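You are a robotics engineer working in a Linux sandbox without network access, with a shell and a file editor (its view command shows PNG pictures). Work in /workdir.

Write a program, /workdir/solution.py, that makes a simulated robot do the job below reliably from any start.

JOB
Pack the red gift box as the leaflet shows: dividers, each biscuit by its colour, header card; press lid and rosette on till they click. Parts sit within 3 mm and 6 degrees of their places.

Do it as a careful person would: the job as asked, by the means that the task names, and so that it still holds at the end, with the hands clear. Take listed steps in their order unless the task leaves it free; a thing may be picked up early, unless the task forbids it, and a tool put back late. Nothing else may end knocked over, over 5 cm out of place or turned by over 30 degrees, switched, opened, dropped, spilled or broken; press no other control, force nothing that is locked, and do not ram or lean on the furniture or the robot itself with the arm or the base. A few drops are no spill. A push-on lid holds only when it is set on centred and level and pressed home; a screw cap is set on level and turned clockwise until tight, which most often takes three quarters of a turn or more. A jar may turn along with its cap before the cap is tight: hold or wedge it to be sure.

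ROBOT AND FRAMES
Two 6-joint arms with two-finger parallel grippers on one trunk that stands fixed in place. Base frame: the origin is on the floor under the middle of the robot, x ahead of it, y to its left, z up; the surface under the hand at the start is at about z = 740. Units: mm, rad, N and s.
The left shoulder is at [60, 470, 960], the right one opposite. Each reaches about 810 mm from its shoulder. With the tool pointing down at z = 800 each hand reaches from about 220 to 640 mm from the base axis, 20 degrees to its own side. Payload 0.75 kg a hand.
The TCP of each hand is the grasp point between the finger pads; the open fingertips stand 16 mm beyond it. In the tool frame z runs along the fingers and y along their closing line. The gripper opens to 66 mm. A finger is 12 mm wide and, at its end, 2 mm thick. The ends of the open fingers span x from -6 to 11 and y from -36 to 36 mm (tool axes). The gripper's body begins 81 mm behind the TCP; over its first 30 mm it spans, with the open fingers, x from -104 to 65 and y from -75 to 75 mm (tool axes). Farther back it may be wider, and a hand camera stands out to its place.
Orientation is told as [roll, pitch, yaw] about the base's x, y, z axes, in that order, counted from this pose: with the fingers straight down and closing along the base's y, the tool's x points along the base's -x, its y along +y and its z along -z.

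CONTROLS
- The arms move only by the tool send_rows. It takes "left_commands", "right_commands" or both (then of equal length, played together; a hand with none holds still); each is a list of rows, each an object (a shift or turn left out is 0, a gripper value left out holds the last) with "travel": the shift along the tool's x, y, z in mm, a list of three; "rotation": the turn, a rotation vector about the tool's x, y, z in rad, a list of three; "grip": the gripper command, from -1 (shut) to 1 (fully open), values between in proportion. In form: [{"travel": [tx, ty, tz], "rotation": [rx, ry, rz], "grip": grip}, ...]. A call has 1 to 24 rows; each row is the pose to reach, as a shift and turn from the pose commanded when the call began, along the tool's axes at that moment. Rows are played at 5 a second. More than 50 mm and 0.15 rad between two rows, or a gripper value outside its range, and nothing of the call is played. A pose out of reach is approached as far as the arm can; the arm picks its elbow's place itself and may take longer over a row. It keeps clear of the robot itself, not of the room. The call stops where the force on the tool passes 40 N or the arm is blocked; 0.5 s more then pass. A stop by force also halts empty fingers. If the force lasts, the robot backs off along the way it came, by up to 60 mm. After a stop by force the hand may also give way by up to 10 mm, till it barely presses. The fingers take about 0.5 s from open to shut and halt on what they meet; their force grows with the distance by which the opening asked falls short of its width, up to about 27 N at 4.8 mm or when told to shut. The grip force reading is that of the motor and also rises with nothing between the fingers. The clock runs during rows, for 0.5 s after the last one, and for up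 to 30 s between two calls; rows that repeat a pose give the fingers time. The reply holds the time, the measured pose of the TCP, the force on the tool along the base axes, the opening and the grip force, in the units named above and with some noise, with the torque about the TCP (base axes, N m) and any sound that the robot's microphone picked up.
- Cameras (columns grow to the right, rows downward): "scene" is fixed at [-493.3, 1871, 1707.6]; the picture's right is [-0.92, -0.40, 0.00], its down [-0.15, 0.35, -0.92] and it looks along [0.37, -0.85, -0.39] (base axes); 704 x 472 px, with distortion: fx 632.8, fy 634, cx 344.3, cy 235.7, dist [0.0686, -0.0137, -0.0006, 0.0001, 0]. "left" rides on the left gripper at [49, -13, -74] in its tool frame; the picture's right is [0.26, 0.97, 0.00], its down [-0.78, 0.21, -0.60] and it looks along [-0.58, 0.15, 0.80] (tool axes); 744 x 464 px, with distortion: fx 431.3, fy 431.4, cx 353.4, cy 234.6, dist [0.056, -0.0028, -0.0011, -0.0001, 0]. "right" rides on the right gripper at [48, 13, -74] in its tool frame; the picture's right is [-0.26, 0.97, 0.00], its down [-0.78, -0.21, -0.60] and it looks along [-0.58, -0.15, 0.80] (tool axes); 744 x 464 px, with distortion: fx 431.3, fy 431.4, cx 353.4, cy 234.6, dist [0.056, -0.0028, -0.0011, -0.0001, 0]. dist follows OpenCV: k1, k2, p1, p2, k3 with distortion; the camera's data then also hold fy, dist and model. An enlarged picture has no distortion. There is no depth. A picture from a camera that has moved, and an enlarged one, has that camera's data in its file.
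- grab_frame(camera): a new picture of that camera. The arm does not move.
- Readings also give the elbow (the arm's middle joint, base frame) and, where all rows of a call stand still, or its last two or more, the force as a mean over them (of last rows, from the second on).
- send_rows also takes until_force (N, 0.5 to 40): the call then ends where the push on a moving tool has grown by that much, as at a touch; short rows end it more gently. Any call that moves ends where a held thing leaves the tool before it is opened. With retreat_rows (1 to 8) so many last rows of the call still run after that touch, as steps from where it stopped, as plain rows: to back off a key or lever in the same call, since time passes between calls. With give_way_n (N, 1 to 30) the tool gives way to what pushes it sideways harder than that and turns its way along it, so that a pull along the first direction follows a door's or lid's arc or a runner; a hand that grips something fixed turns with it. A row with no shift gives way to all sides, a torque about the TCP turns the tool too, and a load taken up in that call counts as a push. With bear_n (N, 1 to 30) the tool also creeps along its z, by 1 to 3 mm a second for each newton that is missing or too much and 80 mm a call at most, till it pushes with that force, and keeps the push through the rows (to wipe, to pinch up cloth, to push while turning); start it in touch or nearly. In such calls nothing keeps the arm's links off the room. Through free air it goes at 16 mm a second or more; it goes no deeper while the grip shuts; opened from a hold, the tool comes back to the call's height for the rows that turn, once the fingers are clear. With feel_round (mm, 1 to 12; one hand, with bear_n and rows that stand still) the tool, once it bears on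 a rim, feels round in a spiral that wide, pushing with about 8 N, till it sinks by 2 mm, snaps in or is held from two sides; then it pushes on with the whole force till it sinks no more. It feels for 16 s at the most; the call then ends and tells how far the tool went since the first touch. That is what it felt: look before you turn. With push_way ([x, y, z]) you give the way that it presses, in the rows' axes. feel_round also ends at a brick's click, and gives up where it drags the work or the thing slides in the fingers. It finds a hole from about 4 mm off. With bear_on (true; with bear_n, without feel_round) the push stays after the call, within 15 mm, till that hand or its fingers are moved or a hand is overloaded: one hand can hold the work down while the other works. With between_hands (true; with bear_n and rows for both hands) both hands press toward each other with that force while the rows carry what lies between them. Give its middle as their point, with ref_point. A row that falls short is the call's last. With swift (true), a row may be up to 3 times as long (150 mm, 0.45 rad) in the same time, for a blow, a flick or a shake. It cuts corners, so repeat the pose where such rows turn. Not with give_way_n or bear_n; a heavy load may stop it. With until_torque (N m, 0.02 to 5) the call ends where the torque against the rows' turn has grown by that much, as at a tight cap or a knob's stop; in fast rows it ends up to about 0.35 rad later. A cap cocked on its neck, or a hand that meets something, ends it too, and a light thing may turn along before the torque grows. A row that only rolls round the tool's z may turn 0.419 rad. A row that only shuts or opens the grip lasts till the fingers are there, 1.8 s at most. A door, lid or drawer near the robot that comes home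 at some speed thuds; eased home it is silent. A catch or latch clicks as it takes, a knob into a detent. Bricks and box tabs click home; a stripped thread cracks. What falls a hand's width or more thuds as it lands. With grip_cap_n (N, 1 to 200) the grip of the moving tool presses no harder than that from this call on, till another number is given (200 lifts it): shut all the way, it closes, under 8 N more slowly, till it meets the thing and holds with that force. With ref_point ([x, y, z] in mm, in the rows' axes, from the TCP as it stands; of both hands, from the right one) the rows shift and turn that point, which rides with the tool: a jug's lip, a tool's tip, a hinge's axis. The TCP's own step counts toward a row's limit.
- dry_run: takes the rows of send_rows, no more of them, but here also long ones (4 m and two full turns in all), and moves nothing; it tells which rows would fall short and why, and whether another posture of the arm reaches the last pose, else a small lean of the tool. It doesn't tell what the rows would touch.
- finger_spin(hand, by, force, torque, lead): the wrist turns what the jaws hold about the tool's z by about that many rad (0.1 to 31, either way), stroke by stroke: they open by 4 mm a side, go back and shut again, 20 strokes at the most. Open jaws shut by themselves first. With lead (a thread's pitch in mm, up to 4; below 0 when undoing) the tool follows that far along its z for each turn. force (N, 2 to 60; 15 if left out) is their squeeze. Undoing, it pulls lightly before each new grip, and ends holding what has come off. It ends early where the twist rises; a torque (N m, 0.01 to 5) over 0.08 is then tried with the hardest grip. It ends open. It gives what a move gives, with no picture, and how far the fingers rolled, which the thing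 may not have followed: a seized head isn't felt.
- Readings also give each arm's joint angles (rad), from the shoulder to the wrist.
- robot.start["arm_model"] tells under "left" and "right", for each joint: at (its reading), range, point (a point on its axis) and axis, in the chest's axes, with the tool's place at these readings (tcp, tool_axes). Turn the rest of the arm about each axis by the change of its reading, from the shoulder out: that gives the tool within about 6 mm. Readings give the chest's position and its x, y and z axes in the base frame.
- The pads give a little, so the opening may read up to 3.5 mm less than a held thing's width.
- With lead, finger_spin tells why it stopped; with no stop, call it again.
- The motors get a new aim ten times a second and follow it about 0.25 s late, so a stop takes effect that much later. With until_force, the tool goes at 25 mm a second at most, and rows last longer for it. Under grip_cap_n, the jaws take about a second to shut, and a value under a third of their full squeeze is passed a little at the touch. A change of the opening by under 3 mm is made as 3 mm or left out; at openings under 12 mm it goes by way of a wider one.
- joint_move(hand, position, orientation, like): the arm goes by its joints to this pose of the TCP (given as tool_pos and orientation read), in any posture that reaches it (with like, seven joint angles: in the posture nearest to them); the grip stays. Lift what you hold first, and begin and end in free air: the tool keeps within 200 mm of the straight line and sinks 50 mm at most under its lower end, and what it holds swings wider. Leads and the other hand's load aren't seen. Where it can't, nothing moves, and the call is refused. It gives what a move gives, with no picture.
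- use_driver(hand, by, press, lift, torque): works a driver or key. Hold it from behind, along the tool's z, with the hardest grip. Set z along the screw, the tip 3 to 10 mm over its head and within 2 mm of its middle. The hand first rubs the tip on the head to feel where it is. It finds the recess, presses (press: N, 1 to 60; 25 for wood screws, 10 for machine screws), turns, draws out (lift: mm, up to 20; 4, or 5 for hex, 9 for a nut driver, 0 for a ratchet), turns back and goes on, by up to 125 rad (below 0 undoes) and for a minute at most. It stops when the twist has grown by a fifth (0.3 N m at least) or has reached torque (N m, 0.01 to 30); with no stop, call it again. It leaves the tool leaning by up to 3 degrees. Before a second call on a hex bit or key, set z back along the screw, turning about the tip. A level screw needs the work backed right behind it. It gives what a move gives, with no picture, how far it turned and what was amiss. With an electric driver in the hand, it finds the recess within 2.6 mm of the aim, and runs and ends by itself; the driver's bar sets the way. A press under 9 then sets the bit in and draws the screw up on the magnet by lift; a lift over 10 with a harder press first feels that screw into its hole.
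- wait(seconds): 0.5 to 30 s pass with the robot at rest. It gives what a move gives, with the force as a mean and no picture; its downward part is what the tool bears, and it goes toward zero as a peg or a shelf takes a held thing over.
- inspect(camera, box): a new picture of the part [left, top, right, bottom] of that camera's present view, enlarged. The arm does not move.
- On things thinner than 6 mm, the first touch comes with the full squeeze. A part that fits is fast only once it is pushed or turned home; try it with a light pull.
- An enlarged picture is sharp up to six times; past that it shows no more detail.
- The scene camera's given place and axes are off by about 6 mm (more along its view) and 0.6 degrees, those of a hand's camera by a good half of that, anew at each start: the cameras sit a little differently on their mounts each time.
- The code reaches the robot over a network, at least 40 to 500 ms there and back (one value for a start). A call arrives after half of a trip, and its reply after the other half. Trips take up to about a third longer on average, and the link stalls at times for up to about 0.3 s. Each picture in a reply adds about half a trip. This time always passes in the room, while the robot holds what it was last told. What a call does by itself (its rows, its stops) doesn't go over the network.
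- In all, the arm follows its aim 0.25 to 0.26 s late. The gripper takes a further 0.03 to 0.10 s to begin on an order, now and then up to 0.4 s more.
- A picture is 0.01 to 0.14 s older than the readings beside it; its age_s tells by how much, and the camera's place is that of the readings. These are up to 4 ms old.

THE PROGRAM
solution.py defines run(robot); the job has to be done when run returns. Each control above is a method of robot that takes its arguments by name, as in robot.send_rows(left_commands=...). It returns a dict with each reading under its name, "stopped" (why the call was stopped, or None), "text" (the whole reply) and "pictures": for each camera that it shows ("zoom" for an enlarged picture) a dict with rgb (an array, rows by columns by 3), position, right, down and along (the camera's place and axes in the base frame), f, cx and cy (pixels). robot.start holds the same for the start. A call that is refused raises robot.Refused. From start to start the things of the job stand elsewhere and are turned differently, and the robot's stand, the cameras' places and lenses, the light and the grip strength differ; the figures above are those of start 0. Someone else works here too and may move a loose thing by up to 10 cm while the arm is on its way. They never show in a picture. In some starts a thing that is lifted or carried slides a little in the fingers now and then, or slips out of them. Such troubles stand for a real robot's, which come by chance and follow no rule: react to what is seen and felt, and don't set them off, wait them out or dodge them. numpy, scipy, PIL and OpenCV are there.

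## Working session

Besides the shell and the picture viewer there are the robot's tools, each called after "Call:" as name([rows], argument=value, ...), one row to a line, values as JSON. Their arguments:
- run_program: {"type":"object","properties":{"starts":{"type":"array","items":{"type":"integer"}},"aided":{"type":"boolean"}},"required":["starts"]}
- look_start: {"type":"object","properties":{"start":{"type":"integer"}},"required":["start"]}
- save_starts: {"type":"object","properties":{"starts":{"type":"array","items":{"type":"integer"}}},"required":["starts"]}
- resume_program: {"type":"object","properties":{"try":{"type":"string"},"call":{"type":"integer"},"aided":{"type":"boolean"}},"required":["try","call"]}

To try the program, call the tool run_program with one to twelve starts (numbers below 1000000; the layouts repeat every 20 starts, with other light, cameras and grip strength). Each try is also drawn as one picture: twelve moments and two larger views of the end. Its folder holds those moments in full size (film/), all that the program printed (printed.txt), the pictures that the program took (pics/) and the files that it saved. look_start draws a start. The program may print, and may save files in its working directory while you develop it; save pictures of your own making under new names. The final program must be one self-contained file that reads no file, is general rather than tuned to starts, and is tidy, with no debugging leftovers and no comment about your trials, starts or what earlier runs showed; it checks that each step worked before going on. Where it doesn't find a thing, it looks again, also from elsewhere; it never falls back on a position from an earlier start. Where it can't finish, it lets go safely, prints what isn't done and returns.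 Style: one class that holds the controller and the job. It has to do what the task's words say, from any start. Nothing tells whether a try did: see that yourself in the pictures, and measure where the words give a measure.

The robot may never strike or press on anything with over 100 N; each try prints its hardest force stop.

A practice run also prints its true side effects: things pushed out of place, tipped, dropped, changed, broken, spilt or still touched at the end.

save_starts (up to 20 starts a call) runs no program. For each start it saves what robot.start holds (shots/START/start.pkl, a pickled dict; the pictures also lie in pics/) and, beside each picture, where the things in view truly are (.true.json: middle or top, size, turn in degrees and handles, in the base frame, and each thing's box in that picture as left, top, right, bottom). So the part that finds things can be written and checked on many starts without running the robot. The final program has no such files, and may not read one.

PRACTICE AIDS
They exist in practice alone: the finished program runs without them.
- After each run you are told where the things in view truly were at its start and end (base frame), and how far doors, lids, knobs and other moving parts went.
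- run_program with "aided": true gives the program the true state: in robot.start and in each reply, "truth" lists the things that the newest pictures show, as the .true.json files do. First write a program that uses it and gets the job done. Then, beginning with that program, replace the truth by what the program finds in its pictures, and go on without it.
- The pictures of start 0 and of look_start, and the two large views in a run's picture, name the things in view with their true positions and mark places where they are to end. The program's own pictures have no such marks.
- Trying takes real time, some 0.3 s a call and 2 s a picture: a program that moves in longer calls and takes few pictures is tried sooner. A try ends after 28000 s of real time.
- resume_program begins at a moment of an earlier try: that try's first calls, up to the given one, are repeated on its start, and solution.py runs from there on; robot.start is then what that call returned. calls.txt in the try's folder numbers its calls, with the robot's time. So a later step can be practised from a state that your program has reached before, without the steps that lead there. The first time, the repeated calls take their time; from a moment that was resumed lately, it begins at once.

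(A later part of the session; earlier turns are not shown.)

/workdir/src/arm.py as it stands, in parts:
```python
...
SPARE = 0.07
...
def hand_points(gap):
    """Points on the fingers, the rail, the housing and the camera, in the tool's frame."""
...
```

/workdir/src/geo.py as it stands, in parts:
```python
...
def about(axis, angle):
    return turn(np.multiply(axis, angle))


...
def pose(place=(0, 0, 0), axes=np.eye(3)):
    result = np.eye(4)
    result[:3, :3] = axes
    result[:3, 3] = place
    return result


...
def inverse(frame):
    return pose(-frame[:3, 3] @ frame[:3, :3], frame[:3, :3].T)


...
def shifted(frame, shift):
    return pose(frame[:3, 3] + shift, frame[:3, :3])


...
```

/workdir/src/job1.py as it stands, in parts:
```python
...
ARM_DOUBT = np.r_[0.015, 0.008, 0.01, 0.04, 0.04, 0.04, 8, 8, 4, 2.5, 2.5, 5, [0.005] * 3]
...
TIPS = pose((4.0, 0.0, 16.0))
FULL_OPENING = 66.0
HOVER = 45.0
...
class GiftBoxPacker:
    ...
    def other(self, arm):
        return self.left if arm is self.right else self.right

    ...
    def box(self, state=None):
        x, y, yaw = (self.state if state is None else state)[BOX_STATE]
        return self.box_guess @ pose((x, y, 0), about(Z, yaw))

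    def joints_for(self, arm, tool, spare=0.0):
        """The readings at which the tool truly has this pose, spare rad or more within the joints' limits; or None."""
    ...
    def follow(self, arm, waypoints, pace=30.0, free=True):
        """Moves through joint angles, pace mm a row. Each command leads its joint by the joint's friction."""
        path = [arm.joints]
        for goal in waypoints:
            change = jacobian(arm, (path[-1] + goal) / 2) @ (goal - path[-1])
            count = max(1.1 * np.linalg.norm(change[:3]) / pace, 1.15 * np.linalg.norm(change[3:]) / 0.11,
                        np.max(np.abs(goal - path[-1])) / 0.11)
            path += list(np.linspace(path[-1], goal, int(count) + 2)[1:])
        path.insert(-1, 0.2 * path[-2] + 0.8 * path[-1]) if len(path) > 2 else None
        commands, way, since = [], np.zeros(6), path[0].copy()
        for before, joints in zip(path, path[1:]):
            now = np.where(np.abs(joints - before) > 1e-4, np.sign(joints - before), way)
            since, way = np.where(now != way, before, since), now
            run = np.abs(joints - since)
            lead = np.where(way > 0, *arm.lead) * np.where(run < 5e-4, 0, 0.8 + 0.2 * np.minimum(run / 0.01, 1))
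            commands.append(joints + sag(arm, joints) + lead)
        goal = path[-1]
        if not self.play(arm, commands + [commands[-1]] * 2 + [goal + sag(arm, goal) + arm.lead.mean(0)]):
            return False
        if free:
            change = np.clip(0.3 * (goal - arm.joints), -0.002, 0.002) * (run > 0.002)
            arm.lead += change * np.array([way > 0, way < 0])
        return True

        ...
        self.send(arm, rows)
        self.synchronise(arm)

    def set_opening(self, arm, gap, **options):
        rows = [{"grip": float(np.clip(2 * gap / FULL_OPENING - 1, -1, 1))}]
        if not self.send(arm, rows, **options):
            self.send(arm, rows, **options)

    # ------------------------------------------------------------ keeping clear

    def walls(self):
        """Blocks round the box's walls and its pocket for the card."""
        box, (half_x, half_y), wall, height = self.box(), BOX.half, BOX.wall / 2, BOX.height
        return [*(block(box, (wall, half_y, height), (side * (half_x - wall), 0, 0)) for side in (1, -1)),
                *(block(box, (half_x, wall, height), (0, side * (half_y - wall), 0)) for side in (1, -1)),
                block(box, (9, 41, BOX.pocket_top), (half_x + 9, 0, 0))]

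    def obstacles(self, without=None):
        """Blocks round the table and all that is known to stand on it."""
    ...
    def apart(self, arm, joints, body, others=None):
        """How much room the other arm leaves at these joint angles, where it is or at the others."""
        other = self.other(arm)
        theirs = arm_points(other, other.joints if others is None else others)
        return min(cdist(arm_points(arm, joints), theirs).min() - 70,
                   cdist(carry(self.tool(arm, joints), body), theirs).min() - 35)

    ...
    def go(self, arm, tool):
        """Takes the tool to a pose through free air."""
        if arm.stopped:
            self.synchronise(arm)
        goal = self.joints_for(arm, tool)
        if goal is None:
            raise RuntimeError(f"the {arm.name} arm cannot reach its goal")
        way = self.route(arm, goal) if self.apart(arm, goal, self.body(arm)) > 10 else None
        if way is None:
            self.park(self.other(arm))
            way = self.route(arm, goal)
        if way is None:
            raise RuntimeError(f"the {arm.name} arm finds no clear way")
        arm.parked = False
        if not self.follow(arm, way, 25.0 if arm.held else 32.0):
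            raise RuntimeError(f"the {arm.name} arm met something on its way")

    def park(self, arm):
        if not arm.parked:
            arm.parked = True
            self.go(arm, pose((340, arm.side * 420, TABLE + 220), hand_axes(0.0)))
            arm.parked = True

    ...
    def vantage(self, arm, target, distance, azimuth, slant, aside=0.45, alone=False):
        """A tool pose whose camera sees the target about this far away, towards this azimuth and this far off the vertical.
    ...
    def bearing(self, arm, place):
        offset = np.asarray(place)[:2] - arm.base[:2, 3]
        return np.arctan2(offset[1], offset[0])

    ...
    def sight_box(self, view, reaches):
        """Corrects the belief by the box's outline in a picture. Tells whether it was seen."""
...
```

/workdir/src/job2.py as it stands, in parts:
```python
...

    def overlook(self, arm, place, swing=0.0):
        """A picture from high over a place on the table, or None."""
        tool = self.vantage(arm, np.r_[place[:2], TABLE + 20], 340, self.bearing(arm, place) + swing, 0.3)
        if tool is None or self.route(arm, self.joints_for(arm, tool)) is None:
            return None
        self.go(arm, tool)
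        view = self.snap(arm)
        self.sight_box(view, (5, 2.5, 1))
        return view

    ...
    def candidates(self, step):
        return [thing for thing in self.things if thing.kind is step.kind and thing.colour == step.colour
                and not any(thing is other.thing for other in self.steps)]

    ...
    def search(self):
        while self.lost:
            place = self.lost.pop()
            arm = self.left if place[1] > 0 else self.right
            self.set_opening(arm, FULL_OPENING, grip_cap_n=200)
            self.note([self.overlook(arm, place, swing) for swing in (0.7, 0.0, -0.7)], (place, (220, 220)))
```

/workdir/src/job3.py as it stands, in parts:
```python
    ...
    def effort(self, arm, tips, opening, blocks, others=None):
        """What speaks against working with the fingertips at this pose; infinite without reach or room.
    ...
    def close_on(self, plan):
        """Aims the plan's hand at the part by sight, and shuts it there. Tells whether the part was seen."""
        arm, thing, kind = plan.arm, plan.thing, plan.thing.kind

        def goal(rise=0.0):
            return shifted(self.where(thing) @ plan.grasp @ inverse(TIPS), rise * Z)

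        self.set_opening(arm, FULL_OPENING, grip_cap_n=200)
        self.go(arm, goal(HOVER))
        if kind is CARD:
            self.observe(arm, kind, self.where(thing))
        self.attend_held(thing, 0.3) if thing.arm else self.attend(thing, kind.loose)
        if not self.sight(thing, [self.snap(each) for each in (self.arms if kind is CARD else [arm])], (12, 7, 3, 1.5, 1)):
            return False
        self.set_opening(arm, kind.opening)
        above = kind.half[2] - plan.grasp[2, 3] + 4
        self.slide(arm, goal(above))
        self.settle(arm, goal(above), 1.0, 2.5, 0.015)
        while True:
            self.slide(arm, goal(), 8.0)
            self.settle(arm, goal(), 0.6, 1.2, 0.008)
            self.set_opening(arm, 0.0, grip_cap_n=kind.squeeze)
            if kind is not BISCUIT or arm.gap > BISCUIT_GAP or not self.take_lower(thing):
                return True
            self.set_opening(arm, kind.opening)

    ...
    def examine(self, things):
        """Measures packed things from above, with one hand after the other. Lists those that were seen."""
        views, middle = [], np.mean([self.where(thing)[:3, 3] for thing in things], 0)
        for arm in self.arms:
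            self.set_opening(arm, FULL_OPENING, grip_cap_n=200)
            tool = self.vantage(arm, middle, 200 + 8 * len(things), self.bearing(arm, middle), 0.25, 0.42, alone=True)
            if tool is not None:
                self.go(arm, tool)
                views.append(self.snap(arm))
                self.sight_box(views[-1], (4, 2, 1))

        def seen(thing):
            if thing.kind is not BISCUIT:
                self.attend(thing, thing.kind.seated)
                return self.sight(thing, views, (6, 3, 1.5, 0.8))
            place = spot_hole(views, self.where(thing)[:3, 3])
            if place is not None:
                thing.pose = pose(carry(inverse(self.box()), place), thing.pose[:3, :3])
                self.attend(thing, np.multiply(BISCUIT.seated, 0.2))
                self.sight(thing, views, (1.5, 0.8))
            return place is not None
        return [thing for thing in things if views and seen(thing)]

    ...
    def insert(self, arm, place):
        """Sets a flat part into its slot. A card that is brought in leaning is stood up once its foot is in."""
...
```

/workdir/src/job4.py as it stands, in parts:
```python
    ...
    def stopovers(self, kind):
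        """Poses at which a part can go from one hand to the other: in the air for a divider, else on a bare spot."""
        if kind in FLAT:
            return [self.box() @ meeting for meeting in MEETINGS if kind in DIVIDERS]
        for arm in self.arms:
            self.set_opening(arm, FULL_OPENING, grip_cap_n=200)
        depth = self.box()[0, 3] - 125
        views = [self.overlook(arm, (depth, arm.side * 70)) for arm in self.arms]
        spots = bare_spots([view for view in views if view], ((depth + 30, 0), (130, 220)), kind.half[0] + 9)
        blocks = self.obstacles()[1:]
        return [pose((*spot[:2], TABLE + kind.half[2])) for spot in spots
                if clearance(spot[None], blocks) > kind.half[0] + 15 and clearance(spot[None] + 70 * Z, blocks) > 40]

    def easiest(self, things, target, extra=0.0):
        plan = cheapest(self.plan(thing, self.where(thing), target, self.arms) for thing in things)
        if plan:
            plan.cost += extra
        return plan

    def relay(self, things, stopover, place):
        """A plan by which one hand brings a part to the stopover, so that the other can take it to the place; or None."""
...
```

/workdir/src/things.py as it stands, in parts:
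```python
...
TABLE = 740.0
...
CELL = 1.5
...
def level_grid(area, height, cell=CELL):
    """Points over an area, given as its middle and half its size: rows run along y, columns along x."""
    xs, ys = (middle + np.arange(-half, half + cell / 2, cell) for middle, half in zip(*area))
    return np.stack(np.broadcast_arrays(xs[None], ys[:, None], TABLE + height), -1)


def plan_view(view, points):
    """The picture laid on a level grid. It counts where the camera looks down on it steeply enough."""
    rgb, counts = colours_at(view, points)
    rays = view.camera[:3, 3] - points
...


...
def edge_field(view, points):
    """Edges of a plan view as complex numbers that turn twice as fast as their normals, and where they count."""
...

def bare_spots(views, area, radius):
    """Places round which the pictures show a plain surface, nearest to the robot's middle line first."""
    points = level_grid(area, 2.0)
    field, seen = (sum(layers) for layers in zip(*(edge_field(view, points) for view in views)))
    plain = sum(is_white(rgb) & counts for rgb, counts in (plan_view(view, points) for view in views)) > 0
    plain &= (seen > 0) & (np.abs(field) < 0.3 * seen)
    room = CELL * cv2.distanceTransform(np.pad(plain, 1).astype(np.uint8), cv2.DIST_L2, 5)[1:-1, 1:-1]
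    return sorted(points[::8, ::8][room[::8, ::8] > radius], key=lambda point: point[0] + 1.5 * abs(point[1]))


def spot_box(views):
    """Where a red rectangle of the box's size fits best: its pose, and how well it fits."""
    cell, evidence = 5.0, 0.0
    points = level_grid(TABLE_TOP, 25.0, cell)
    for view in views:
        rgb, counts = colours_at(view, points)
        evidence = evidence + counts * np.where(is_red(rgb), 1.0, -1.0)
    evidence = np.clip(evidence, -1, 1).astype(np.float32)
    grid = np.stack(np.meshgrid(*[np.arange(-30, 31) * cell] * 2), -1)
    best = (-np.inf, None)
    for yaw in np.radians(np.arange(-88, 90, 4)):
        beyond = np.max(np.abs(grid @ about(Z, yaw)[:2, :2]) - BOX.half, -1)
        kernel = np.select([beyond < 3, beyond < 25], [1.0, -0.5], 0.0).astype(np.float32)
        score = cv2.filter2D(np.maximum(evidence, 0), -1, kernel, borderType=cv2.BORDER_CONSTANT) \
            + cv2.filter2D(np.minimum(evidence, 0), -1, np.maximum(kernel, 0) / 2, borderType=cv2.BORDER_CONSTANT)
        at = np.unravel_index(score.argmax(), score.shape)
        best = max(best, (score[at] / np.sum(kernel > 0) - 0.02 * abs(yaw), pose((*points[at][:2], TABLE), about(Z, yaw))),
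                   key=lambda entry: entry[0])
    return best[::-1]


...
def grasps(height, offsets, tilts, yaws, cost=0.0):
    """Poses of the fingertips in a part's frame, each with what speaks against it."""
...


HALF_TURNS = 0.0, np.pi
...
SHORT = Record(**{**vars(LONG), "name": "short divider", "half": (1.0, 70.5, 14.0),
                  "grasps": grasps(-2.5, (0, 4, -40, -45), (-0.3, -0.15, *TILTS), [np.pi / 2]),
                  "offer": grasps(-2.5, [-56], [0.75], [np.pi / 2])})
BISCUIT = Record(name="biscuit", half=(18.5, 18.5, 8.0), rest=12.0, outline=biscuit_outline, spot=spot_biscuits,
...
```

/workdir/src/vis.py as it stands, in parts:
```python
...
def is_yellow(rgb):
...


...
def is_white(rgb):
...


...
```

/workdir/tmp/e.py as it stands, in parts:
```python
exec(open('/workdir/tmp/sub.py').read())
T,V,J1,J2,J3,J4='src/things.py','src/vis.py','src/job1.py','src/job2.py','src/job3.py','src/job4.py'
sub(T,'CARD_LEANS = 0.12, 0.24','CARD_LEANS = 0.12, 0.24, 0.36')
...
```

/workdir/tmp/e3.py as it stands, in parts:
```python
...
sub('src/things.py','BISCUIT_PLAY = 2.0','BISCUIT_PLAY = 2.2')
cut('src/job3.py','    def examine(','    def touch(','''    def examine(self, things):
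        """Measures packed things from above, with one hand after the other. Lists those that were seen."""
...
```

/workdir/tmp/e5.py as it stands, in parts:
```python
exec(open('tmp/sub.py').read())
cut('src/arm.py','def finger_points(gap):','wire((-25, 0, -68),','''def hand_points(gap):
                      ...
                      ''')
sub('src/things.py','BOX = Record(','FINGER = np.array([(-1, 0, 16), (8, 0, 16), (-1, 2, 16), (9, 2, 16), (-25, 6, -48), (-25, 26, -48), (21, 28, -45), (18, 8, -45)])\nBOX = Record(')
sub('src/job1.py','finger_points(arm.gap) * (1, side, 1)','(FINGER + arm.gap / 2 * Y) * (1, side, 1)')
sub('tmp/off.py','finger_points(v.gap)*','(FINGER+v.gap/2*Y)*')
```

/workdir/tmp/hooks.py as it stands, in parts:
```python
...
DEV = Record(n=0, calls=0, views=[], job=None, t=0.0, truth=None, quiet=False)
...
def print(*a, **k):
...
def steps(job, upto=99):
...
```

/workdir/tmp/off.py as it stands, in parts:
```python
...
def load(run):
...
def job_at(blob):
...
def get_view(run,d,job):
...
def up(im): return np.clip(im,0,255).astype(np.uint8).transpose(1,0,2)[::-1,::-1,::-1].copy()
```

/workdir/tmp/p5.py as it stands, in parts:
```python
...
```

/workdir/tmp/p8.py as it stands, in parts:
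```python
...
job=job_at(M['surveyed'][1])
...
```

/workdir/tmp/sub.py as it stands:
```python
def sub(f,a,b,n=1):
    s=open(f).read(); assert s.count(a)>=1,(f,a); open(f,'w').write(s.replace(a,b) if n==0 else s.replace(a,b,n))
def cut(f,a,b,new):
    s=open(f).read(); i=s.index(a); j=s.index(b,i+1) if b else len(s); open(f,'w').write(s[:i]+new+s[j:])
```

```bash
cd /workdir && cat >> tmp/p8.py <<'E'
print()
for st in job.stopovers(SHORT)[4:12:2]:
    first=job.easiest(things,st)
    if not first: continue
    source=job.box()@first.place; giver=job.joints_for(first.arm,source@first.grasp@inverse(TIPS)); arm=job.other(first.arm)
    print(first.arm.name,giver, first.source[:2,3], min(job.effort(first.arm,first.source@pose(axes=about(Z,y))@first.grasp,13,job.obstacles(first.thing)) for y in HALF_TURNS))
    for g,c in SHORT.grasps:
      if g[1,3]<-30 and 0.2<np.arccos(-g[2,2]) and g[1,2]>0:
        for y in HALF_TURNS:
            tips=source@pose(axes=about(Z,y))@g; tool=tips@inverse(TIPS); j=[job.joints_for(arm,shifted(tool,r*Z),SPARE/2) for r in (0,HOVER)]
            if all(q is not None for q in j): print('   ',g[1,3],'%.2f'%np.arccos(-g[2,2]),y,[round(job.apart(arm,q,hand_points(66),giver)) for q in j])
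E
python tmp/p8.py | tail -50
```

```text
[-95.  30.] 0.75 None None
[-135.  -30.] 0.40 6.0 None
[-135.   30.] 0.40 6.0 None
[-95. -30.] 0.40 6.0 None
[-95.  30.] 0.40 6.1 None
[-135.  -30.] -0.00 6.3 None
[-135.   30.] -0.00 6.1 None
[-95. -30.] -0.00 6.1 None
[-95.  30.] -0.00 5.9 None
[-135.  -30.] -0.40 6.9 None
[-135.   30.] -0.40 6.0 None
[-95. -30.] -0.40 6.4 None
[-95.  30.] -0.40 5.7 None

right [ 0.54  0.67  1.43  0.93  1.12 -1.82] [ 365.58 -248.25] 1.944722173629827
    -40.0 0.30 3.141592653589793 [-15, -8]
    -40.0 0.45 3.141592653589793 [5, 14]
    -40.0 0.60 3.141592653589793 [8, 16]
    -40.0 0.75 3.141592653589793 [9, 17]
    -45.0 0.30 3.141592653589793 [-11, -4]
    -45.0 0.45 3.141592653589793 [10, 18]
    -45.0 0.60 3.141592653589793 [13, 21]
    -45.0 0.75 3.141592653589793 [13, 21]
right [ 0.51  0.78  1.22  0.89  1.21 -1.76] [ 365.58 -248.25] 1.944722173629827
    -40.0 0.30 3.141592653589793 [-16, -9]
    -40.0 0.45 3.141592653589793 [5, 13]
    -40.0 0.60 3.141592653589793 [7, 15]
    -40.0 0.75 3.141592653589793 [8, 16]
    -45.0 0.30 3.141592653589793 [-11, -5]
    -45.0 0.45 3.141592653589793 [9, 17]
    -45.0 0.60 3.141592653589793 [12, 20]
    -45.0 0.75 3.141592653589793 [13, 20]
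right [ 0.61  0.47  1.8   1.14  0.71 -1.72] [ 365.58 -248.25] 1.944722173629827
    -40.0 0.30 3.141592653589793 [-18, -9]
    -40.0 0.45 3.141592653589793 [2, 13]
    -40.0 0.60 3.141592653589793 [7, 17]
    -40.0 0.75 3.141592653589793 [7, 17]
    -45.0 0.30 3.141592653589793 [-14, -5]
    -45.0 0.45 3.141592653589793 [7, 17]
    -45.0 0.60 3.141592653589793 [12, 21]
    -45.0 0.75 3.141592653589793 [12, 22]
right [ 0.56  0.55  1.65  1.06  0.78 -1.66] [ 365.58 -248.25] 1.944722173629827
    -40.0 0.30 3.141592653589793 [-19, -10]
    -40.0 0.45 3.141592653589793 [2, 12]
    -40.0 0.60 3.141592653589793 [6, 16]
    -40.0 0.75 3.141592653589793 [6, 16]
    -45.0 0.30 3.141592653589793 [-14, -6]
    -45.0 0.45 3.141592653589793 [7, 16]
    -45.0 0.60 3.141592653589793 [11, 20]
    -45.0 0.75 3.141592653589793 [11, 21]
```

```bash
cd /workdir && cat > tmp/p9.py <<'E'
exec(open('tmp/off.py').read())
import sys
V,M=load('036_start38')
for off,tilt in eval(sys.argv[1]):
  SHORT.offer=grasps(-2.5,[off],[tilt],[np.pi/2]); print(off,tilt)
  for bx,by in [(544,-5),(544,45),(494,45),(444,45),(444,95)]:
    o=[]
    for seed in range(4):
        rng=np.random.default_rng(seed)
        job=job_at(M['surveyed'][1]); d=np.r_[np.array([bx,by])-job.box()[:2,3],0]
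        job.box_guess=shifted(job.box_guess,d); job.leaflet=shifted(job.leaflet,d)
        for t in job.things: t.pose=shifted(t.pose,d)
        for a in job.arms:
            job.state[a.offsets]=rng.normal(size=6)*ARM_DOUBT[:6]*0.8; job.state[a.shift]=rng.normal(size=3)*(4,4,2)
        for step in job.steps[:2]:
            t=job.candidates(step)[0]; t.pose,t.packed=step.place,True; step.thing=t
        step=job.steps[2]; things=job.candidates(step)
        R=[r.cost for r in (job.relay(things,st,step.place) for st in job.stopovers(SHORT)) if r]
        o.append('%d:%.1f'%(len(R),min(R,default=0)))
    print('  ',bx,by,*o,flush=True)
E
(python tmp/p9.py "[(-56,0.75),(-60,0.75)]" > tmp/o1.txt &  python tmp/p9.py "[(-60,0.85),(-58,0.95)]" > tmp/o2.txt; wait); cat tmp/o1.txt tmp/o2.txt
```

```text
-56 0.75
   544 -5 0:0.0 12:5.6 9:5.2 12:4.6
   544 45 0:0.0 2:5.4 1:6.0 4:4.9
   494 45 0:0.0 7:5.4 4:4.9 10:4.7
   444 45 0:0.0 9:5.6 2:6.1 10:4.7
   444 95 0:0.0 9:5.7 6:5.2 10:5.2
-60 0.75
   544 -5 2:5.1 12:5.0 12:4.9 12:4.5
   544 45 0:0.0 2:5.3 1:9.7 2:5.3
   494 45 3:5.0 8:4.8 7:4.7 8:4.7
   444 45 7:5.0 9:4.8 8:4.9 10:4.6
   444 95 3:6.7 7:6.5 9:4.9 7:6.3
-60 0.85
   544 -5 13:5.2 12:5.1 12:5.0 12:5.0
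   544 45 3:6.3 4:6.1 4:6.0 4:6.0
   494 45 9:5.5 9:5.3 7:5.3 9:5.3
   444 45 12:5.2 10:5.1 10:5.1 12:5.1
   444 95 7:7.6 7:7.4 7:7.3 7:7.3
-58 0.95
   544 -5 11:5.8 10:5.6 10:5.5 10:5.6
   544 45 4:7.3 5:7.1 5:7.0 5:6.9
   494 45 7:7.8 7:7.6 7:7.5 7:7.4
   444 45 12:5.9 12:5.7 12:5.6 12:5.6
   444 95 0:0.0 0:0.0 0:0.0 0:0.0
```

```bash
cd /workdir && python - <<'E'
exec(open('tmp/sub.py').read())
sub('src/things.py','"offer": grasps(-2.5, [-56], [0.75], [np.pi / 2])','"offer": grasps(-2.5, [-60], [0.85], [np.pi / 2])')
E
python tmp/p5.py; python - <<'E'
import pickle,glob,sys
sys.path.insert(0,'/workdir')
exec(open('/workdir/tmp/off.py').read())
for r in sorted(glob.glob('/workdir/runs/03[1-6]*')):
    try: V,M=load(r.split('/')[-1])
    except Exception as e: continue
    print(r.split('/')[-1],[d['n'] for d in V if d['who']=='overlook' and d['n']>40])
E
```

```text
142 [(141, 'watch', 'right'), (142, 'overlook', 'left'), (143, 'overlook', 'right'), (144, 'overlook', 'left'), (145, 'overlook', 'left')]
[]
031_start18 []
031_start20 [191, 192, 193, 194, 195, 196, 197, 198, 199, 200, 201, 202, 203, 204, 205, 206, 207, 208]
031_start26 [138, 139, 148, 149, 152, 153, 154, 176, 177, 284, 285, 286, 287, 288, 289, 290, 291, 292, 293, 294, 295, 296, 297, 298, 299, 300, 301, 302, 303, 304, 305, 306, 307, 308, 309, 310, 311, 312, 313, 314, 315, 316, 317, 318, 319, 320, 321, 322, 323, 324, 325, 326, 327, 328, 329, 330, 331, 332, 333, 334, 335, 336, 337, 338, 339, 340, 341, 342, 343, 344, 345, 346, 347, 348, 349, 350, 351, 352, 353, 354, 355, 356, 357, 358, 359, 360, 361, 362, 363, 364, 365, 366, 367, 368, 369, 370, 371, 372, 373, 374, 375, 376, 377, 378, 379, 380, 381, 382, 383, 384, 385, 386, 387, 388, 389, 390, 391, 392, 393, 394, 395, 396, 397, 398]
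031_start27 []
031_start3 [164, 165, 194, 195, 196]
032_start27 []
033_start20 []
035_start20 []
036_start25 [41, 42, 43, 44, 45, 46, 47, 48, 49, 50, 51, 52, 53, 54, 55, 56, 70, 71, 72, 73, 74, 75, 76, 77, 78, 79, 80, 81, 82, 83, 84, 85, 86, 87, 88, 89, 90, 91, 92, 93, 94, 95, 96, 97, 164, 165, 174, 175, 198, 199, 208, 209, 232, 233, 242, 243]
036_start28 [146, 147, 172, 173, 182, 183]
036_start30 [41, 42, 43, 44, 45, 46, 47, 48, 49, 50, 51, 52, 53, 54, 55, 56, 109, 110, 111, 112, 113, 114, 115, 116, 117, 118, 119, 120, 121, 122, 124, 125, 126, 175, 176, 185, 186, 195, 196, 205, 206, 215, 216, 225, 226, 235, 236]
036_start33 []
036_start38 [41, 42, 43, 44, 45, 46, 47, 48, 49, 50, 51, 52, 53, 54, 55, 56, 57, 58, 59, 60, 61, 62, 63, 64, 65, 66, 67, 68, 69, 70, 71, 72, 73, 74, 75, 76, 77, 78, 79, 80, 81, 82, 83, 84, 85, 86, 87, 88, 89, 90, 91, 92, 93, 94, 95, 96, 97, 98, 99, 100, 101, 102, 103, 104, 105, 106, 107, 108, 109, 110, 111, 112, 113, 114, 115, 116, 117, 118, 119, 120, 121, 122, 123, 124, 125, 126, 127, 128, 129, 130, 131, 132, 133, 134, 135, 136, 137, 138, 139, 140, 141, 142, 143, 144, 145, 146, 147, 148, 149, 150, 151, 152, 153, 154, 155, 156, 157, 158, 159, 160, 161, 162, 163, 164, 165, 166, 167, 168]
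036_start46 [108, 109, 117, 118, 133, 134, 142, 143, 144, 145, 146, 147, 148, 149, 150, 151, 152, 153, 154, 155, 156, 157, 158, 159, 160, 161, 162, 163, 164, 165, 166, 167, 168, 169, 170, 171, 172, 173, 174, 175, 176, 177, 178, 179, 180, 181, 182, 183, 184, 185, 186, 187, 188, 189, 190, 191, 192, 193, 194, 195, 196, 197, 198, 199, 200, 201, 202, 203, 204, 205, 206, 207, 208, 209, 210, 211, 212, 213, 214, 215, 216, 217, 218, 219, 220, 221, 222, 223, 232, 233, 242, 243, 251, 252, 260, 261, 262, 263, 264, 265, 266, 267, 268, 269, 270, 271, 272, 273, 274, 275, 276, 277, 278, 279, 280, 281, 282, 283, 284, 285, 286, 287, 288, 289, 290, 291, 292, 293, 294, 295, 296, 297, 298, 299, 300, 301, 302, 303, 304, 305, 306, 307, 308, 309, 371, 372]
```

View /workdir/tmp/a.jpg

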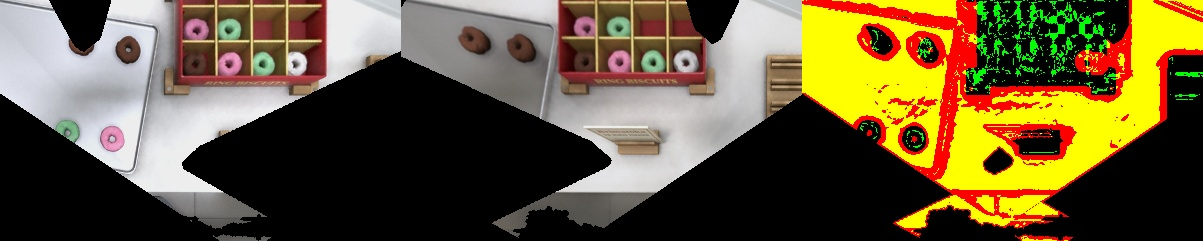

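```bash
cd /workdir && python - <<'E'
exec(open('tmp/sub.py').read())
cut('src/things.py','def bare_spots','def spot_box','''def bare_spots(views, area, radius):
    """Places round which one of the pictures shows a plain surface, nearest to the robot's middle line first."""
    points = level_grid(area, 2.0)
    bare = np.zeros(points.shape[:2], bool)
    for view in views:
        field, counts = edge_field(view, points)
        edges = np.hypot(cv2.blur(field.real, (3, 3)), cv2.blur(field.imag, (3, 3))) > 0.45
        plain = np.pad(counts & ~edges & is_white(plan_view(view, points)[0]), 1).astype(np.uint8)
        bare |= CELL * cv2.distanceTransform(plain, cv2.DIST_L2, 5)[1:-1, 1:-1] > radius
    return sorted(points[::8, ::8][bare[::8, ::8]], key=lambda point: point[0] + 1.5 * abs(point[1]))


''')
E
cat > tmp/p5.py <<'E'
exec(open('tmp/off.py').read())
rows=[]
for run,ns in (('036_start46',(142,143,242,243)),('036_start25',(164,165,198,199)),('036_start30',(175,176,215,216)),('036_start28',(146,147,172,173))):
    V,M=load(run); ims=[]
    for n in ns:
        job=job_at(V[n]['state']); v=get_view(run,V[n],job)
        depth=job.box()[0,3]-125; pts=level_grid(((depth,0),(130,260)),2.0)
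        rgb,c=plan_view(v,pts); field,counts=edge_field(v,pts)
        edges = np.hypot(cv2.blur(field.real, (3, 3)), cv2.blur(field.imag, (3, 3))) > 0.45
        im=rgb*c[...,None]; im[edges]=(255,0,0); im[counts&~edges&~is_white(rgb)]*=(0.3,0.3,1)
        for s in bare_spots([v],((depth,0),(130,260)),27.5):
            i=((s-pts[0,0])/CELL).round().astype(int); im[i[1]-1:i[1]+2,i[0]-1:i[0]+2]=(0,200,0)
        ims.append(up(im))
    rows.append(np.hstack(ims))
cv2.imwrite('tmp/a.jpg',np.vstack(rows),[1,92])
E
python tmp/p5.py
```

```text
(no output)
```

View /workdir/tmp/a.jpg

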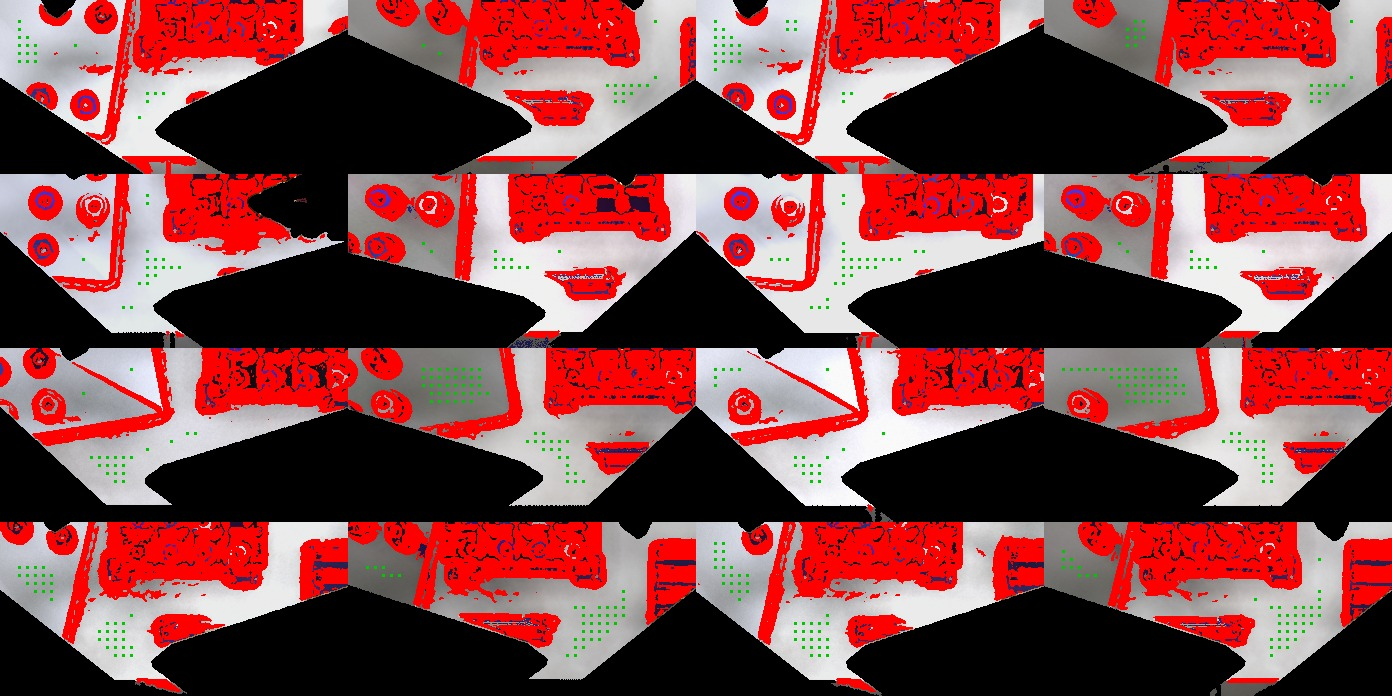

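```bash
cd /workdir && python - <<'E'
exec(open('tmp/sub.py').read())
sub('src/job2.py','''    def overlook(self, arm, place, swing=0.0):
        """A picture from high over a place on the table, or None."""
        tool = self.vantage(arm, np.r_[place[:2], TABLE + 20], 340, self.bearing(arm, place) + swing, 0.3)
''','''    def overlook(self, arm, place, swing=0.0, aside=0.45):
        """A picture from high over a place on the table, or None."""
        self.set_opening(arm, FULL_OPENING, grip_cap_n=200) if arm.gap < FULL_OPENING - 3 else None
        tool = self.vantage(arm, np.r_[place[:2], TABLE + 20], 340, self.bearing(arm, place) + swing, aside - 0.15, aside, alone=True)
''')
cut('src/job4.py','''        for arm in self.arms:
            self.set_opening(arm, FULL_OPENING, grip_cap_n=200)
        depth''','''        blocks = self.obstacles()[1:]''','''        depth, swing = self.box()[0, 3] - 135, (0.6, 0.2, 0.9)[self.surveys % 3]
        views = [self.overlook(arm, (depth, arm.side * 60), arm.side * swing, 0.33) for arm in self.arms]
        spots = bare_spots([view for view in views if view], ((depth + 35, 0), (130, 220)), kind.half[0] + 9)
''')
sub('src/job2.py','''            self.park(self.other(arm))
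            self.set_opening(arm, FULL_OPENING, grip_cap_n=200)
''','''            self.park(self.other(arm))
''')
sub('src/job2.py','''            arm = self.left if place[1] > 0 else self.right
            self.set_opening(arm, FULL_OPENING, grip_cap_n=200)
''','''            arm = self.left if place[1] > 0 else self.right
''')
sub('src/job2.py','''        self.set_opening(arm, FULL_OPENING, grip_cap_n=200) if arm.gap < FULL_OPENING - 3 else None
''','''        self.open_wide(arm)
''')
sub('src/job1.py','''    # ------------------------------------------------------------ keeping clear
''','''    def open_wide(self, arm):
        if arm.gap < FULL_OPENING - 3:
            self.set_opening(arm, FULL_OPENING, grip_cap_n=200)

    # ------------------------------------------------------------ keeping clear
''')
sub('src/job3.py','self.set_opening(arm, FULL_OPENING, grip_cap_n=200)','self.open_wide(arm)',0)
sub('src/job1.py','''        path.insert(-1, 0.2 * path[-2] + 0.8 * path[-1]) if len(path) > 2 else None
''','''        if len(path) > 2:
            path.insert(-1, 0.2 * path[-2] + 0.8 * path[-1])
''')
E
grep -n "^box\|^long\|^short" runs/036_start25/dev.txt | cut -c1-420 | head -14;  grep -n "^box\|^long\|^short" runs/036_start30/dev.txt | cut -c1-420 | head; python - <<'E'
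exec(open('/workdir/tmp/off.py').read())
for r in ('036_start25','036_start30'):
    V,M=load(r); print([(t['name'][:5],t['centre']) for t in V[20]['truth'] if 'div' in t['name']] if isinstance(V[20]['truth'],list) else V[20]['truth'].keys())
    print([(d['n'],d['arm'][0]) for d in V if d['who']=='overlook'][:45])
E
```

```text
14:box [ 443.58 -101.66] leaflet [136.1  113.48] -3
15:short(399 -324 0) short(366 -325 2) short(335 -349 0) lid(580 -466 52) roset(290 -482 0) card(274 -100 0) pink(478 320 0) brown(405 258 0) brown(466 189 0) pink(330 132 0) brown(462 118 0) green(474 252 0) green(333 196 0) pink(402 194 0) green(409 324 0) white(339 268 0) white(394 129 0) white(343 333 0)
16:box [ 444.14 -101.94] leaflet [135.72 113.55] -3
17:short(399 -322 0) short(368 -326 0) short(335 -350 0) lid(581 -464 53) roset(290 -481 0) card(275 -101 0) brown(467 189 0) pink(479 320 0) brown(461 120 0) brown(404 260 0) green(410 326 0) pink(402 195 0) pink(330 132 0) green(473 254 0) green(333 198 0) white(338 267 0) white(342 334 0) white(393 128 0)
18:box [ 444.35 -101.93] leaflet [135.5  113.56] -3
19:long (367 -346 0) short(335 -338 0) short(399 -332 0) lid(581 -466 53) roset(289 -481 0) brown(404 258 0) green(409 324 0) brown(467 188 0) brown(463 117 0) pink(478 318 0) green(334 195 0) pink(331 129 0) pink(403 194 0) green(473 250 0) white(343 332 0) white(340 262 0) white(395 123 0) card(275 -101 0)
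48:box [ 442.93 -102.25] leaflet [136.78 114.04] -3
49:long (467 -102 0) short(272 -349 0) lid(582 -464 52) roset(290 -482 0) card(285 -103 0) brown(467 188 0) brown(463 120 0) brown(404 258 0) pink(479 318 0) pink(331 134 0) green(410 326 0) pink(403 195 0) green(473 252 0) green(334 196 0) white(344 333 0) white(394 128 0) white(340 262 0) short(335 -338 0) short(399 -332 0)
50:box [ 442.86 -102.28] leaflet [136.88 114.04] -3
51:long (467 -102 0) long (399 -340 0) short(304 -348 0) short(273 -355 2) lid(580 -466 52) roset(290 -481 0) card(285 -100 0) brown(404 258 0) brown(466 188 0) pink(478 318 0) brown(461 118 0) green(409 324 0) pink(403 192 0) green(332 195 0) green(473 250 0) pink(329 129 0) white(343 332 0) white(340 260 0) white(392 129 0) short(335 -338 0)
14:box [ 441.57 -154.55] leaflet [155.34  31.97] -0
15:long (397 -399 0) long (365 -400 0) short(334 -400 0) lid(570 -514 7) roset(290 -248 0) card(273 -156 0) brown(419 200 0) pink(475 276 0) green(409 264 0) brown(499 146 0) green(488 210 0) green(367 120 0) pink(434 136 0) brown(509 80 0) pink(380 60 0) white(355 186 0) white(340 256 0) white(443 70 0)
16:box [ 441.24 -154.31] leaflet [155.69  31.58] -0
17:long (366 -399 0) long (396 -400 0) lid(570 -514 6) roset(290 -248 0) card(282 -156 0) brown(420 200 0) pink(475 276 0) brown(511 78 0) pink(435 136 0) brown(498 147 0) green(487 212 0) green(408 266 0) pink(379 58 0) white(354 188 0) green(366 123 0) white(340 256 0) white(444 64 0) short(334 -400 0)
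18:box [ 441.2  -154.24] leaflet [155.72  31.56] -0
19:long (396 -399 2) long (364 -399 0) short(301 -394 0) short(333 -400 0) lid(569 -514 7) roset(289 -248 0) card(275 -152 0) brown(421 198 0) green(409 262 0) brown(499 146 0) pink(475 276 0) pink(436 134 0) green(367 120 0) pink(380 57 0) green(488 208 0) brown(509 81 0) white(343 254 0) white(358 184 0) white(443 69 0)
129:box [ 440.62 -154.65] leaflet [156.29  32.  ] -0
130:long (465 -155 0) long (417 -155 0) short(440 -107 -90) short(441 -155 -90) short(270 -398 0) lid(571 -511 7) roset(291 -248 0) card(283 -155 0) brown(498 147 0) brown(420 198 0) pink(435 136 0) pink(474 276 0) green(487 212 0) pink(381 58 0) green(408 264 0) brown(511 80 0) white(355 186 0) green(367 123 0) white(444 70 0) white(340 256 0)
135:box [ 440.65 -154.63] leaflet [156.26  31.98] -0
136:long (465 -155 0) long (417 -155 0) short(440 -107 -90) short(441 -155 -90) short(270 -399 0) roset(290 -248 0) lid(571 -511 7) card(283 -155 0) brown(498 147 0) brown(420 198 0) pink(435 136 0) pink(474 276 0) green(487 212 0) pink(381 58 0) green(408 264 0) brown(511 80 0) white(355 186 0) green(367 123 0) white(444 70 0) white(340 256 0)
[('long ', [364.0, -350.0, 762.0]), ('long ', [396.0, -350.0, 762.0]), ('short', [268.0, -350.0, 762.0]), ('short', [300.0, -350.0, 762.0]), ('short', [332.0, -350.0, 762.0])]
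[(15, 'l'), (16, 'l'), (17, 'l'), (18, 'l'), (19, 'l'), (20, 'l'), (21, 'l'), (22, 'r'), (23, 'r'), (24, 'r'), (25, 'r'), (26, 'r'), (27, 'r'), (28, 'r'), (29, 'l'), (30, 'l'), (31, 'l'), (32, 'l'), (33, 'l'), (34, 'l'), (35, 'l'), (36, 'r'), (37, 'r'), (38, 'r'), (39, 'r'), (40, 'r'), (41, 'r'), (42, 'r'), (43, 'l'), (44, 'l'), (45, 'l'), (46, 'l'), (47, 'l'), (48, 'l'), (49, 'l'), (50, 'r'), (51, 'r'), (52, 'r'), (53, 'r'), (54, 'r'), (55, 'r'), (56, 'r'), (70, 'l'), (71, 'l'), (72, 'l')]
[('long ', [364.0, -400.0, 762.0]), ('long ', [396.0, -400.0, 762.0]), ('short', [268.0, -400.0, 762.0]), ('short', [300.0, -400.0, 762.0]), ('short', [332.0, -400.0, 762.0])]
[(15, 'l'), (16, 'l'), (17, 'l'), (18, 'l'), (19, 'l'), (20, 'l'), (21, 'l'), (22, 'r'), (23, 'r'), (24, 'r'), (25, 'r'), (26, 'r'), (27, 'r'), (28, 'r'), (29, 'l'), (30, 'l'), (31, 'l'), (32, 'l'), (33, 'l'), (34, 'l'), (35, 'l'), (36, 'r'), (37, 'r'), (38, 'r'), (39, 'r'), (40, 'r'), (41, 'r'), (42, 'r'), (43, 'l'), (44, 'l'), (45, 'l'), (46, 'l'), (47, 'l'), (48, 'l'), (49, 'l'), (50, 'r'), (51, 'r'), (52, 'r'), (53, 'r'), (54, 'r'), (55, 'r'), (56, 'r'), (109, 'l'), (110, 'l'), (111, 'l')]
```

```bash
cd /workdir && cat > tmp/d1.py <<'E'
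exec(open('tmp/off.py').read())
rows=[]
for run,ns in (('036_start25',(22,23,24,25,28)),('036_start30',(22,23,24,25,28))):
    V,M=load(run); ims=[]; ims2=[]
    for n in ns:
        job=job_at(V[n]['state']); v=get_view(run,V[n],job); job.sight_box(v,(5,2.5,1))
        b=job.box()[:2,3]; pts=level_grid((b+(-112,-245),(100,125)),33.0,0.9)
        rgb,c=plan_view(v,pts); im=rgb*c[...,None]; ims.append(up(im))
        m=is_yellow(rgb)&c; im=im.copy(); im[m]=(0,0,255); ims2.append(up(im))
    rows+=[np.hstack(ims),np.hstack(ims2)]
cv2.imwrite('tmp/a.jpg',np.vstack(rows),[1,92])
E
python tmp/d1.py 2>&1 | tail -3
```

```text
   fit sight_box<<module> v24 93/98 rest 0/0 s2 93%
   fit sight_box<<module> v25 25/26 rest 0/0 s0 101%
   fit sight_box<<module> v28 41/52 rest 0/0 s1 60%
```

View /workdir/tmp/a.jpg

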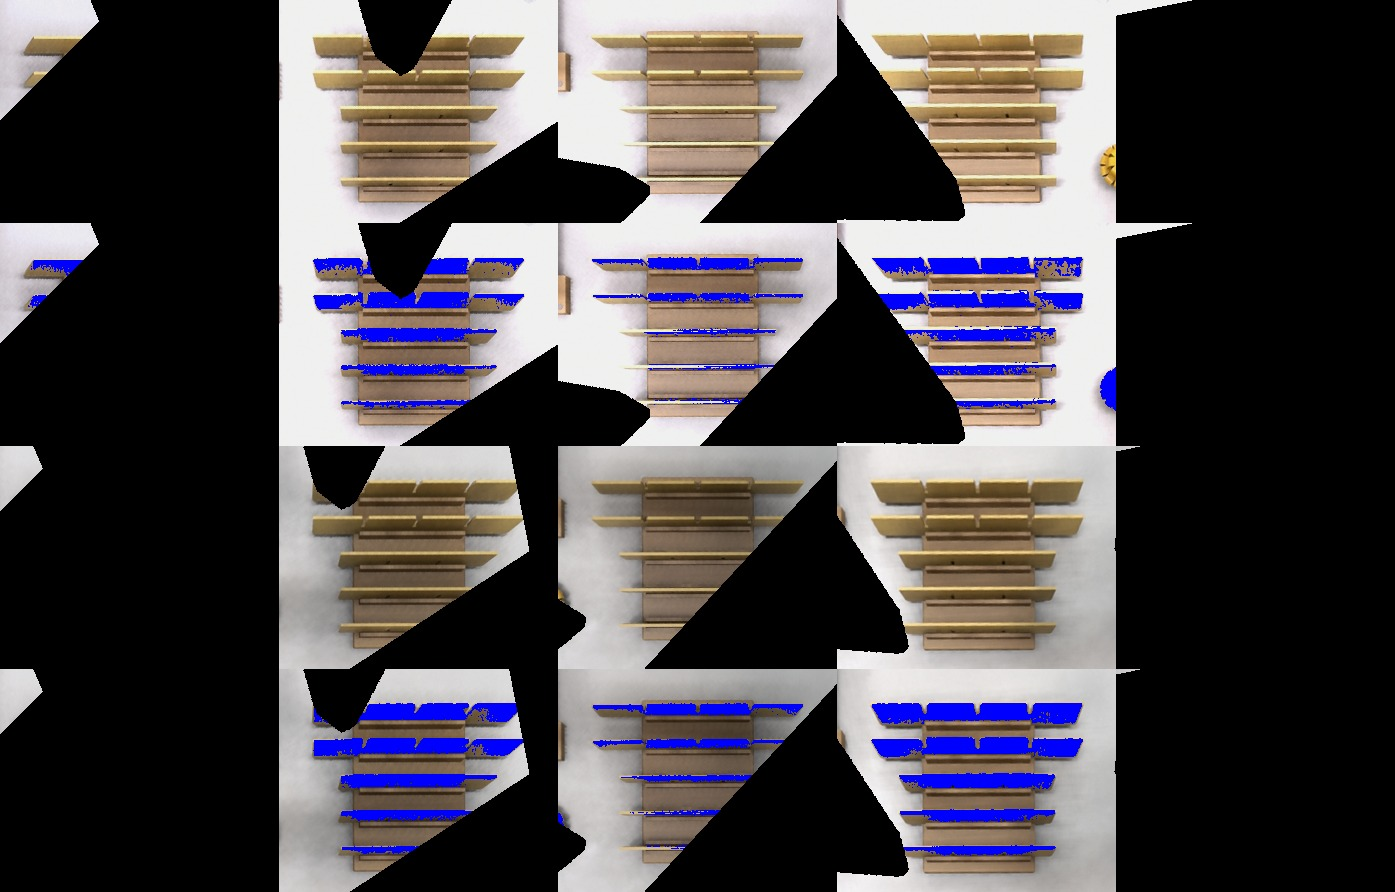

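```bash
cd /workdir && cat > tmp/d1.py <<'E'
exec(open('tmp/off.py').read()); DEV.quiet=True
rows=[]
def gold(rgb): return (rgb[...,1]-0.6*rgb[...,0]-0.4*rgb[...,2])/(rgb[...,1]+25)
for run,ns in (('036_start25',(23,24,25)),('036_start30',(23,24,25)),('036_start46',(23,24,25)),('029_start22',(23,24,25)),('036_start33',(23,24,25))):
    V,M=load(run); ims=[]; ims2=[]
    for n in ns:
        job=job_at(V[n]['state']); v=get_view(run,V[n],job); job.sight_box(v,(5,2.5,1))
        b=job.box()[:2,3]; pts=level_grid((b+(-112,-245),(95,120)),33.0,1.0)
        rgb,c=plan_view(v,pts); im=rgb*c[...,None]; ims.append(up(im))
        g=gold(rgb)*c; im=np.dstack([128+g*2000]*3); im[(g>0.025)]*=(0.3,1,1); ims2.append(up(im))
    rows+=[np.hstack(ims+ims2)]
cv2.imwrite('tmp/a.jpg',np.vstack(rows),[1,92])
E
python tmp/d1.py 2>&1 | tail -3
```

```text
    job=job_at(V[n]['state']); v=get_view(run,V[n],job); job.sight_box(v,(5,2.5,1))
               ~^^^
IndexError: list index out of range
```

View /workdir/tmp/a.jpg

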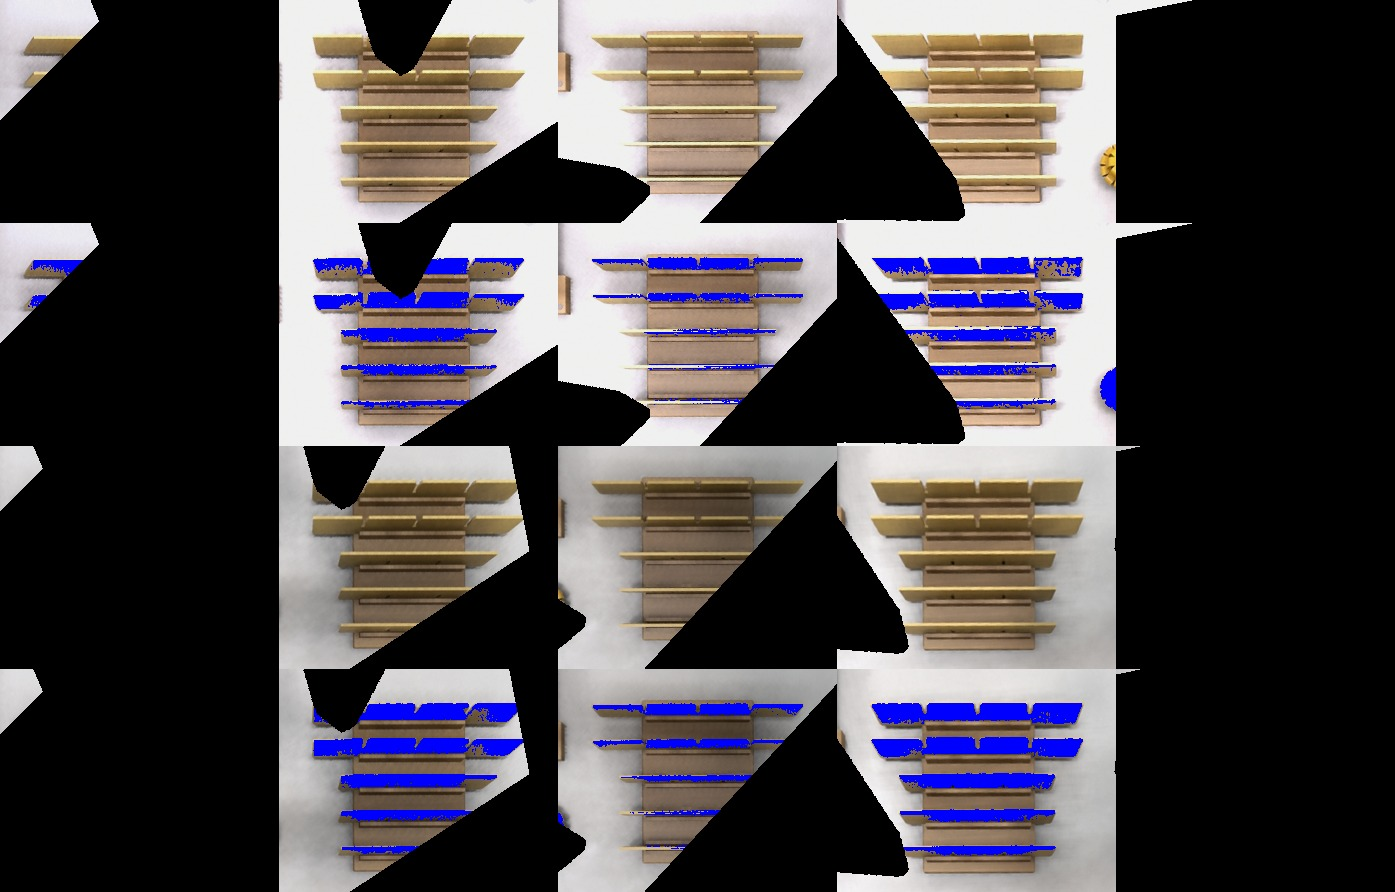

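```bash
cd /workdir && sed -i "s/('029_start22',(23,24,25))/('036_start28',(23,24,25))/" tmp/d1.py && python tmp/d1.py 2>&1 | tail -3; python - <<'E'
exec(open('/workdir/tmp/off.py').read())
for r in sorted(glob.glob('/workdir/runs/*')):
    try: V,M=load(r.split('/')[-1])
    except Exception as e: continue
    o=[d['n'] for d in V if d['who']=='overlook']
    if len(o)>=12: print(r.split('/')[-1],o[:15])
E
```

```text
Traceback (most recent call last):
  File "<stdin>", line 5, in <module>
TypeError: string indices must be integers, not 'str'
```

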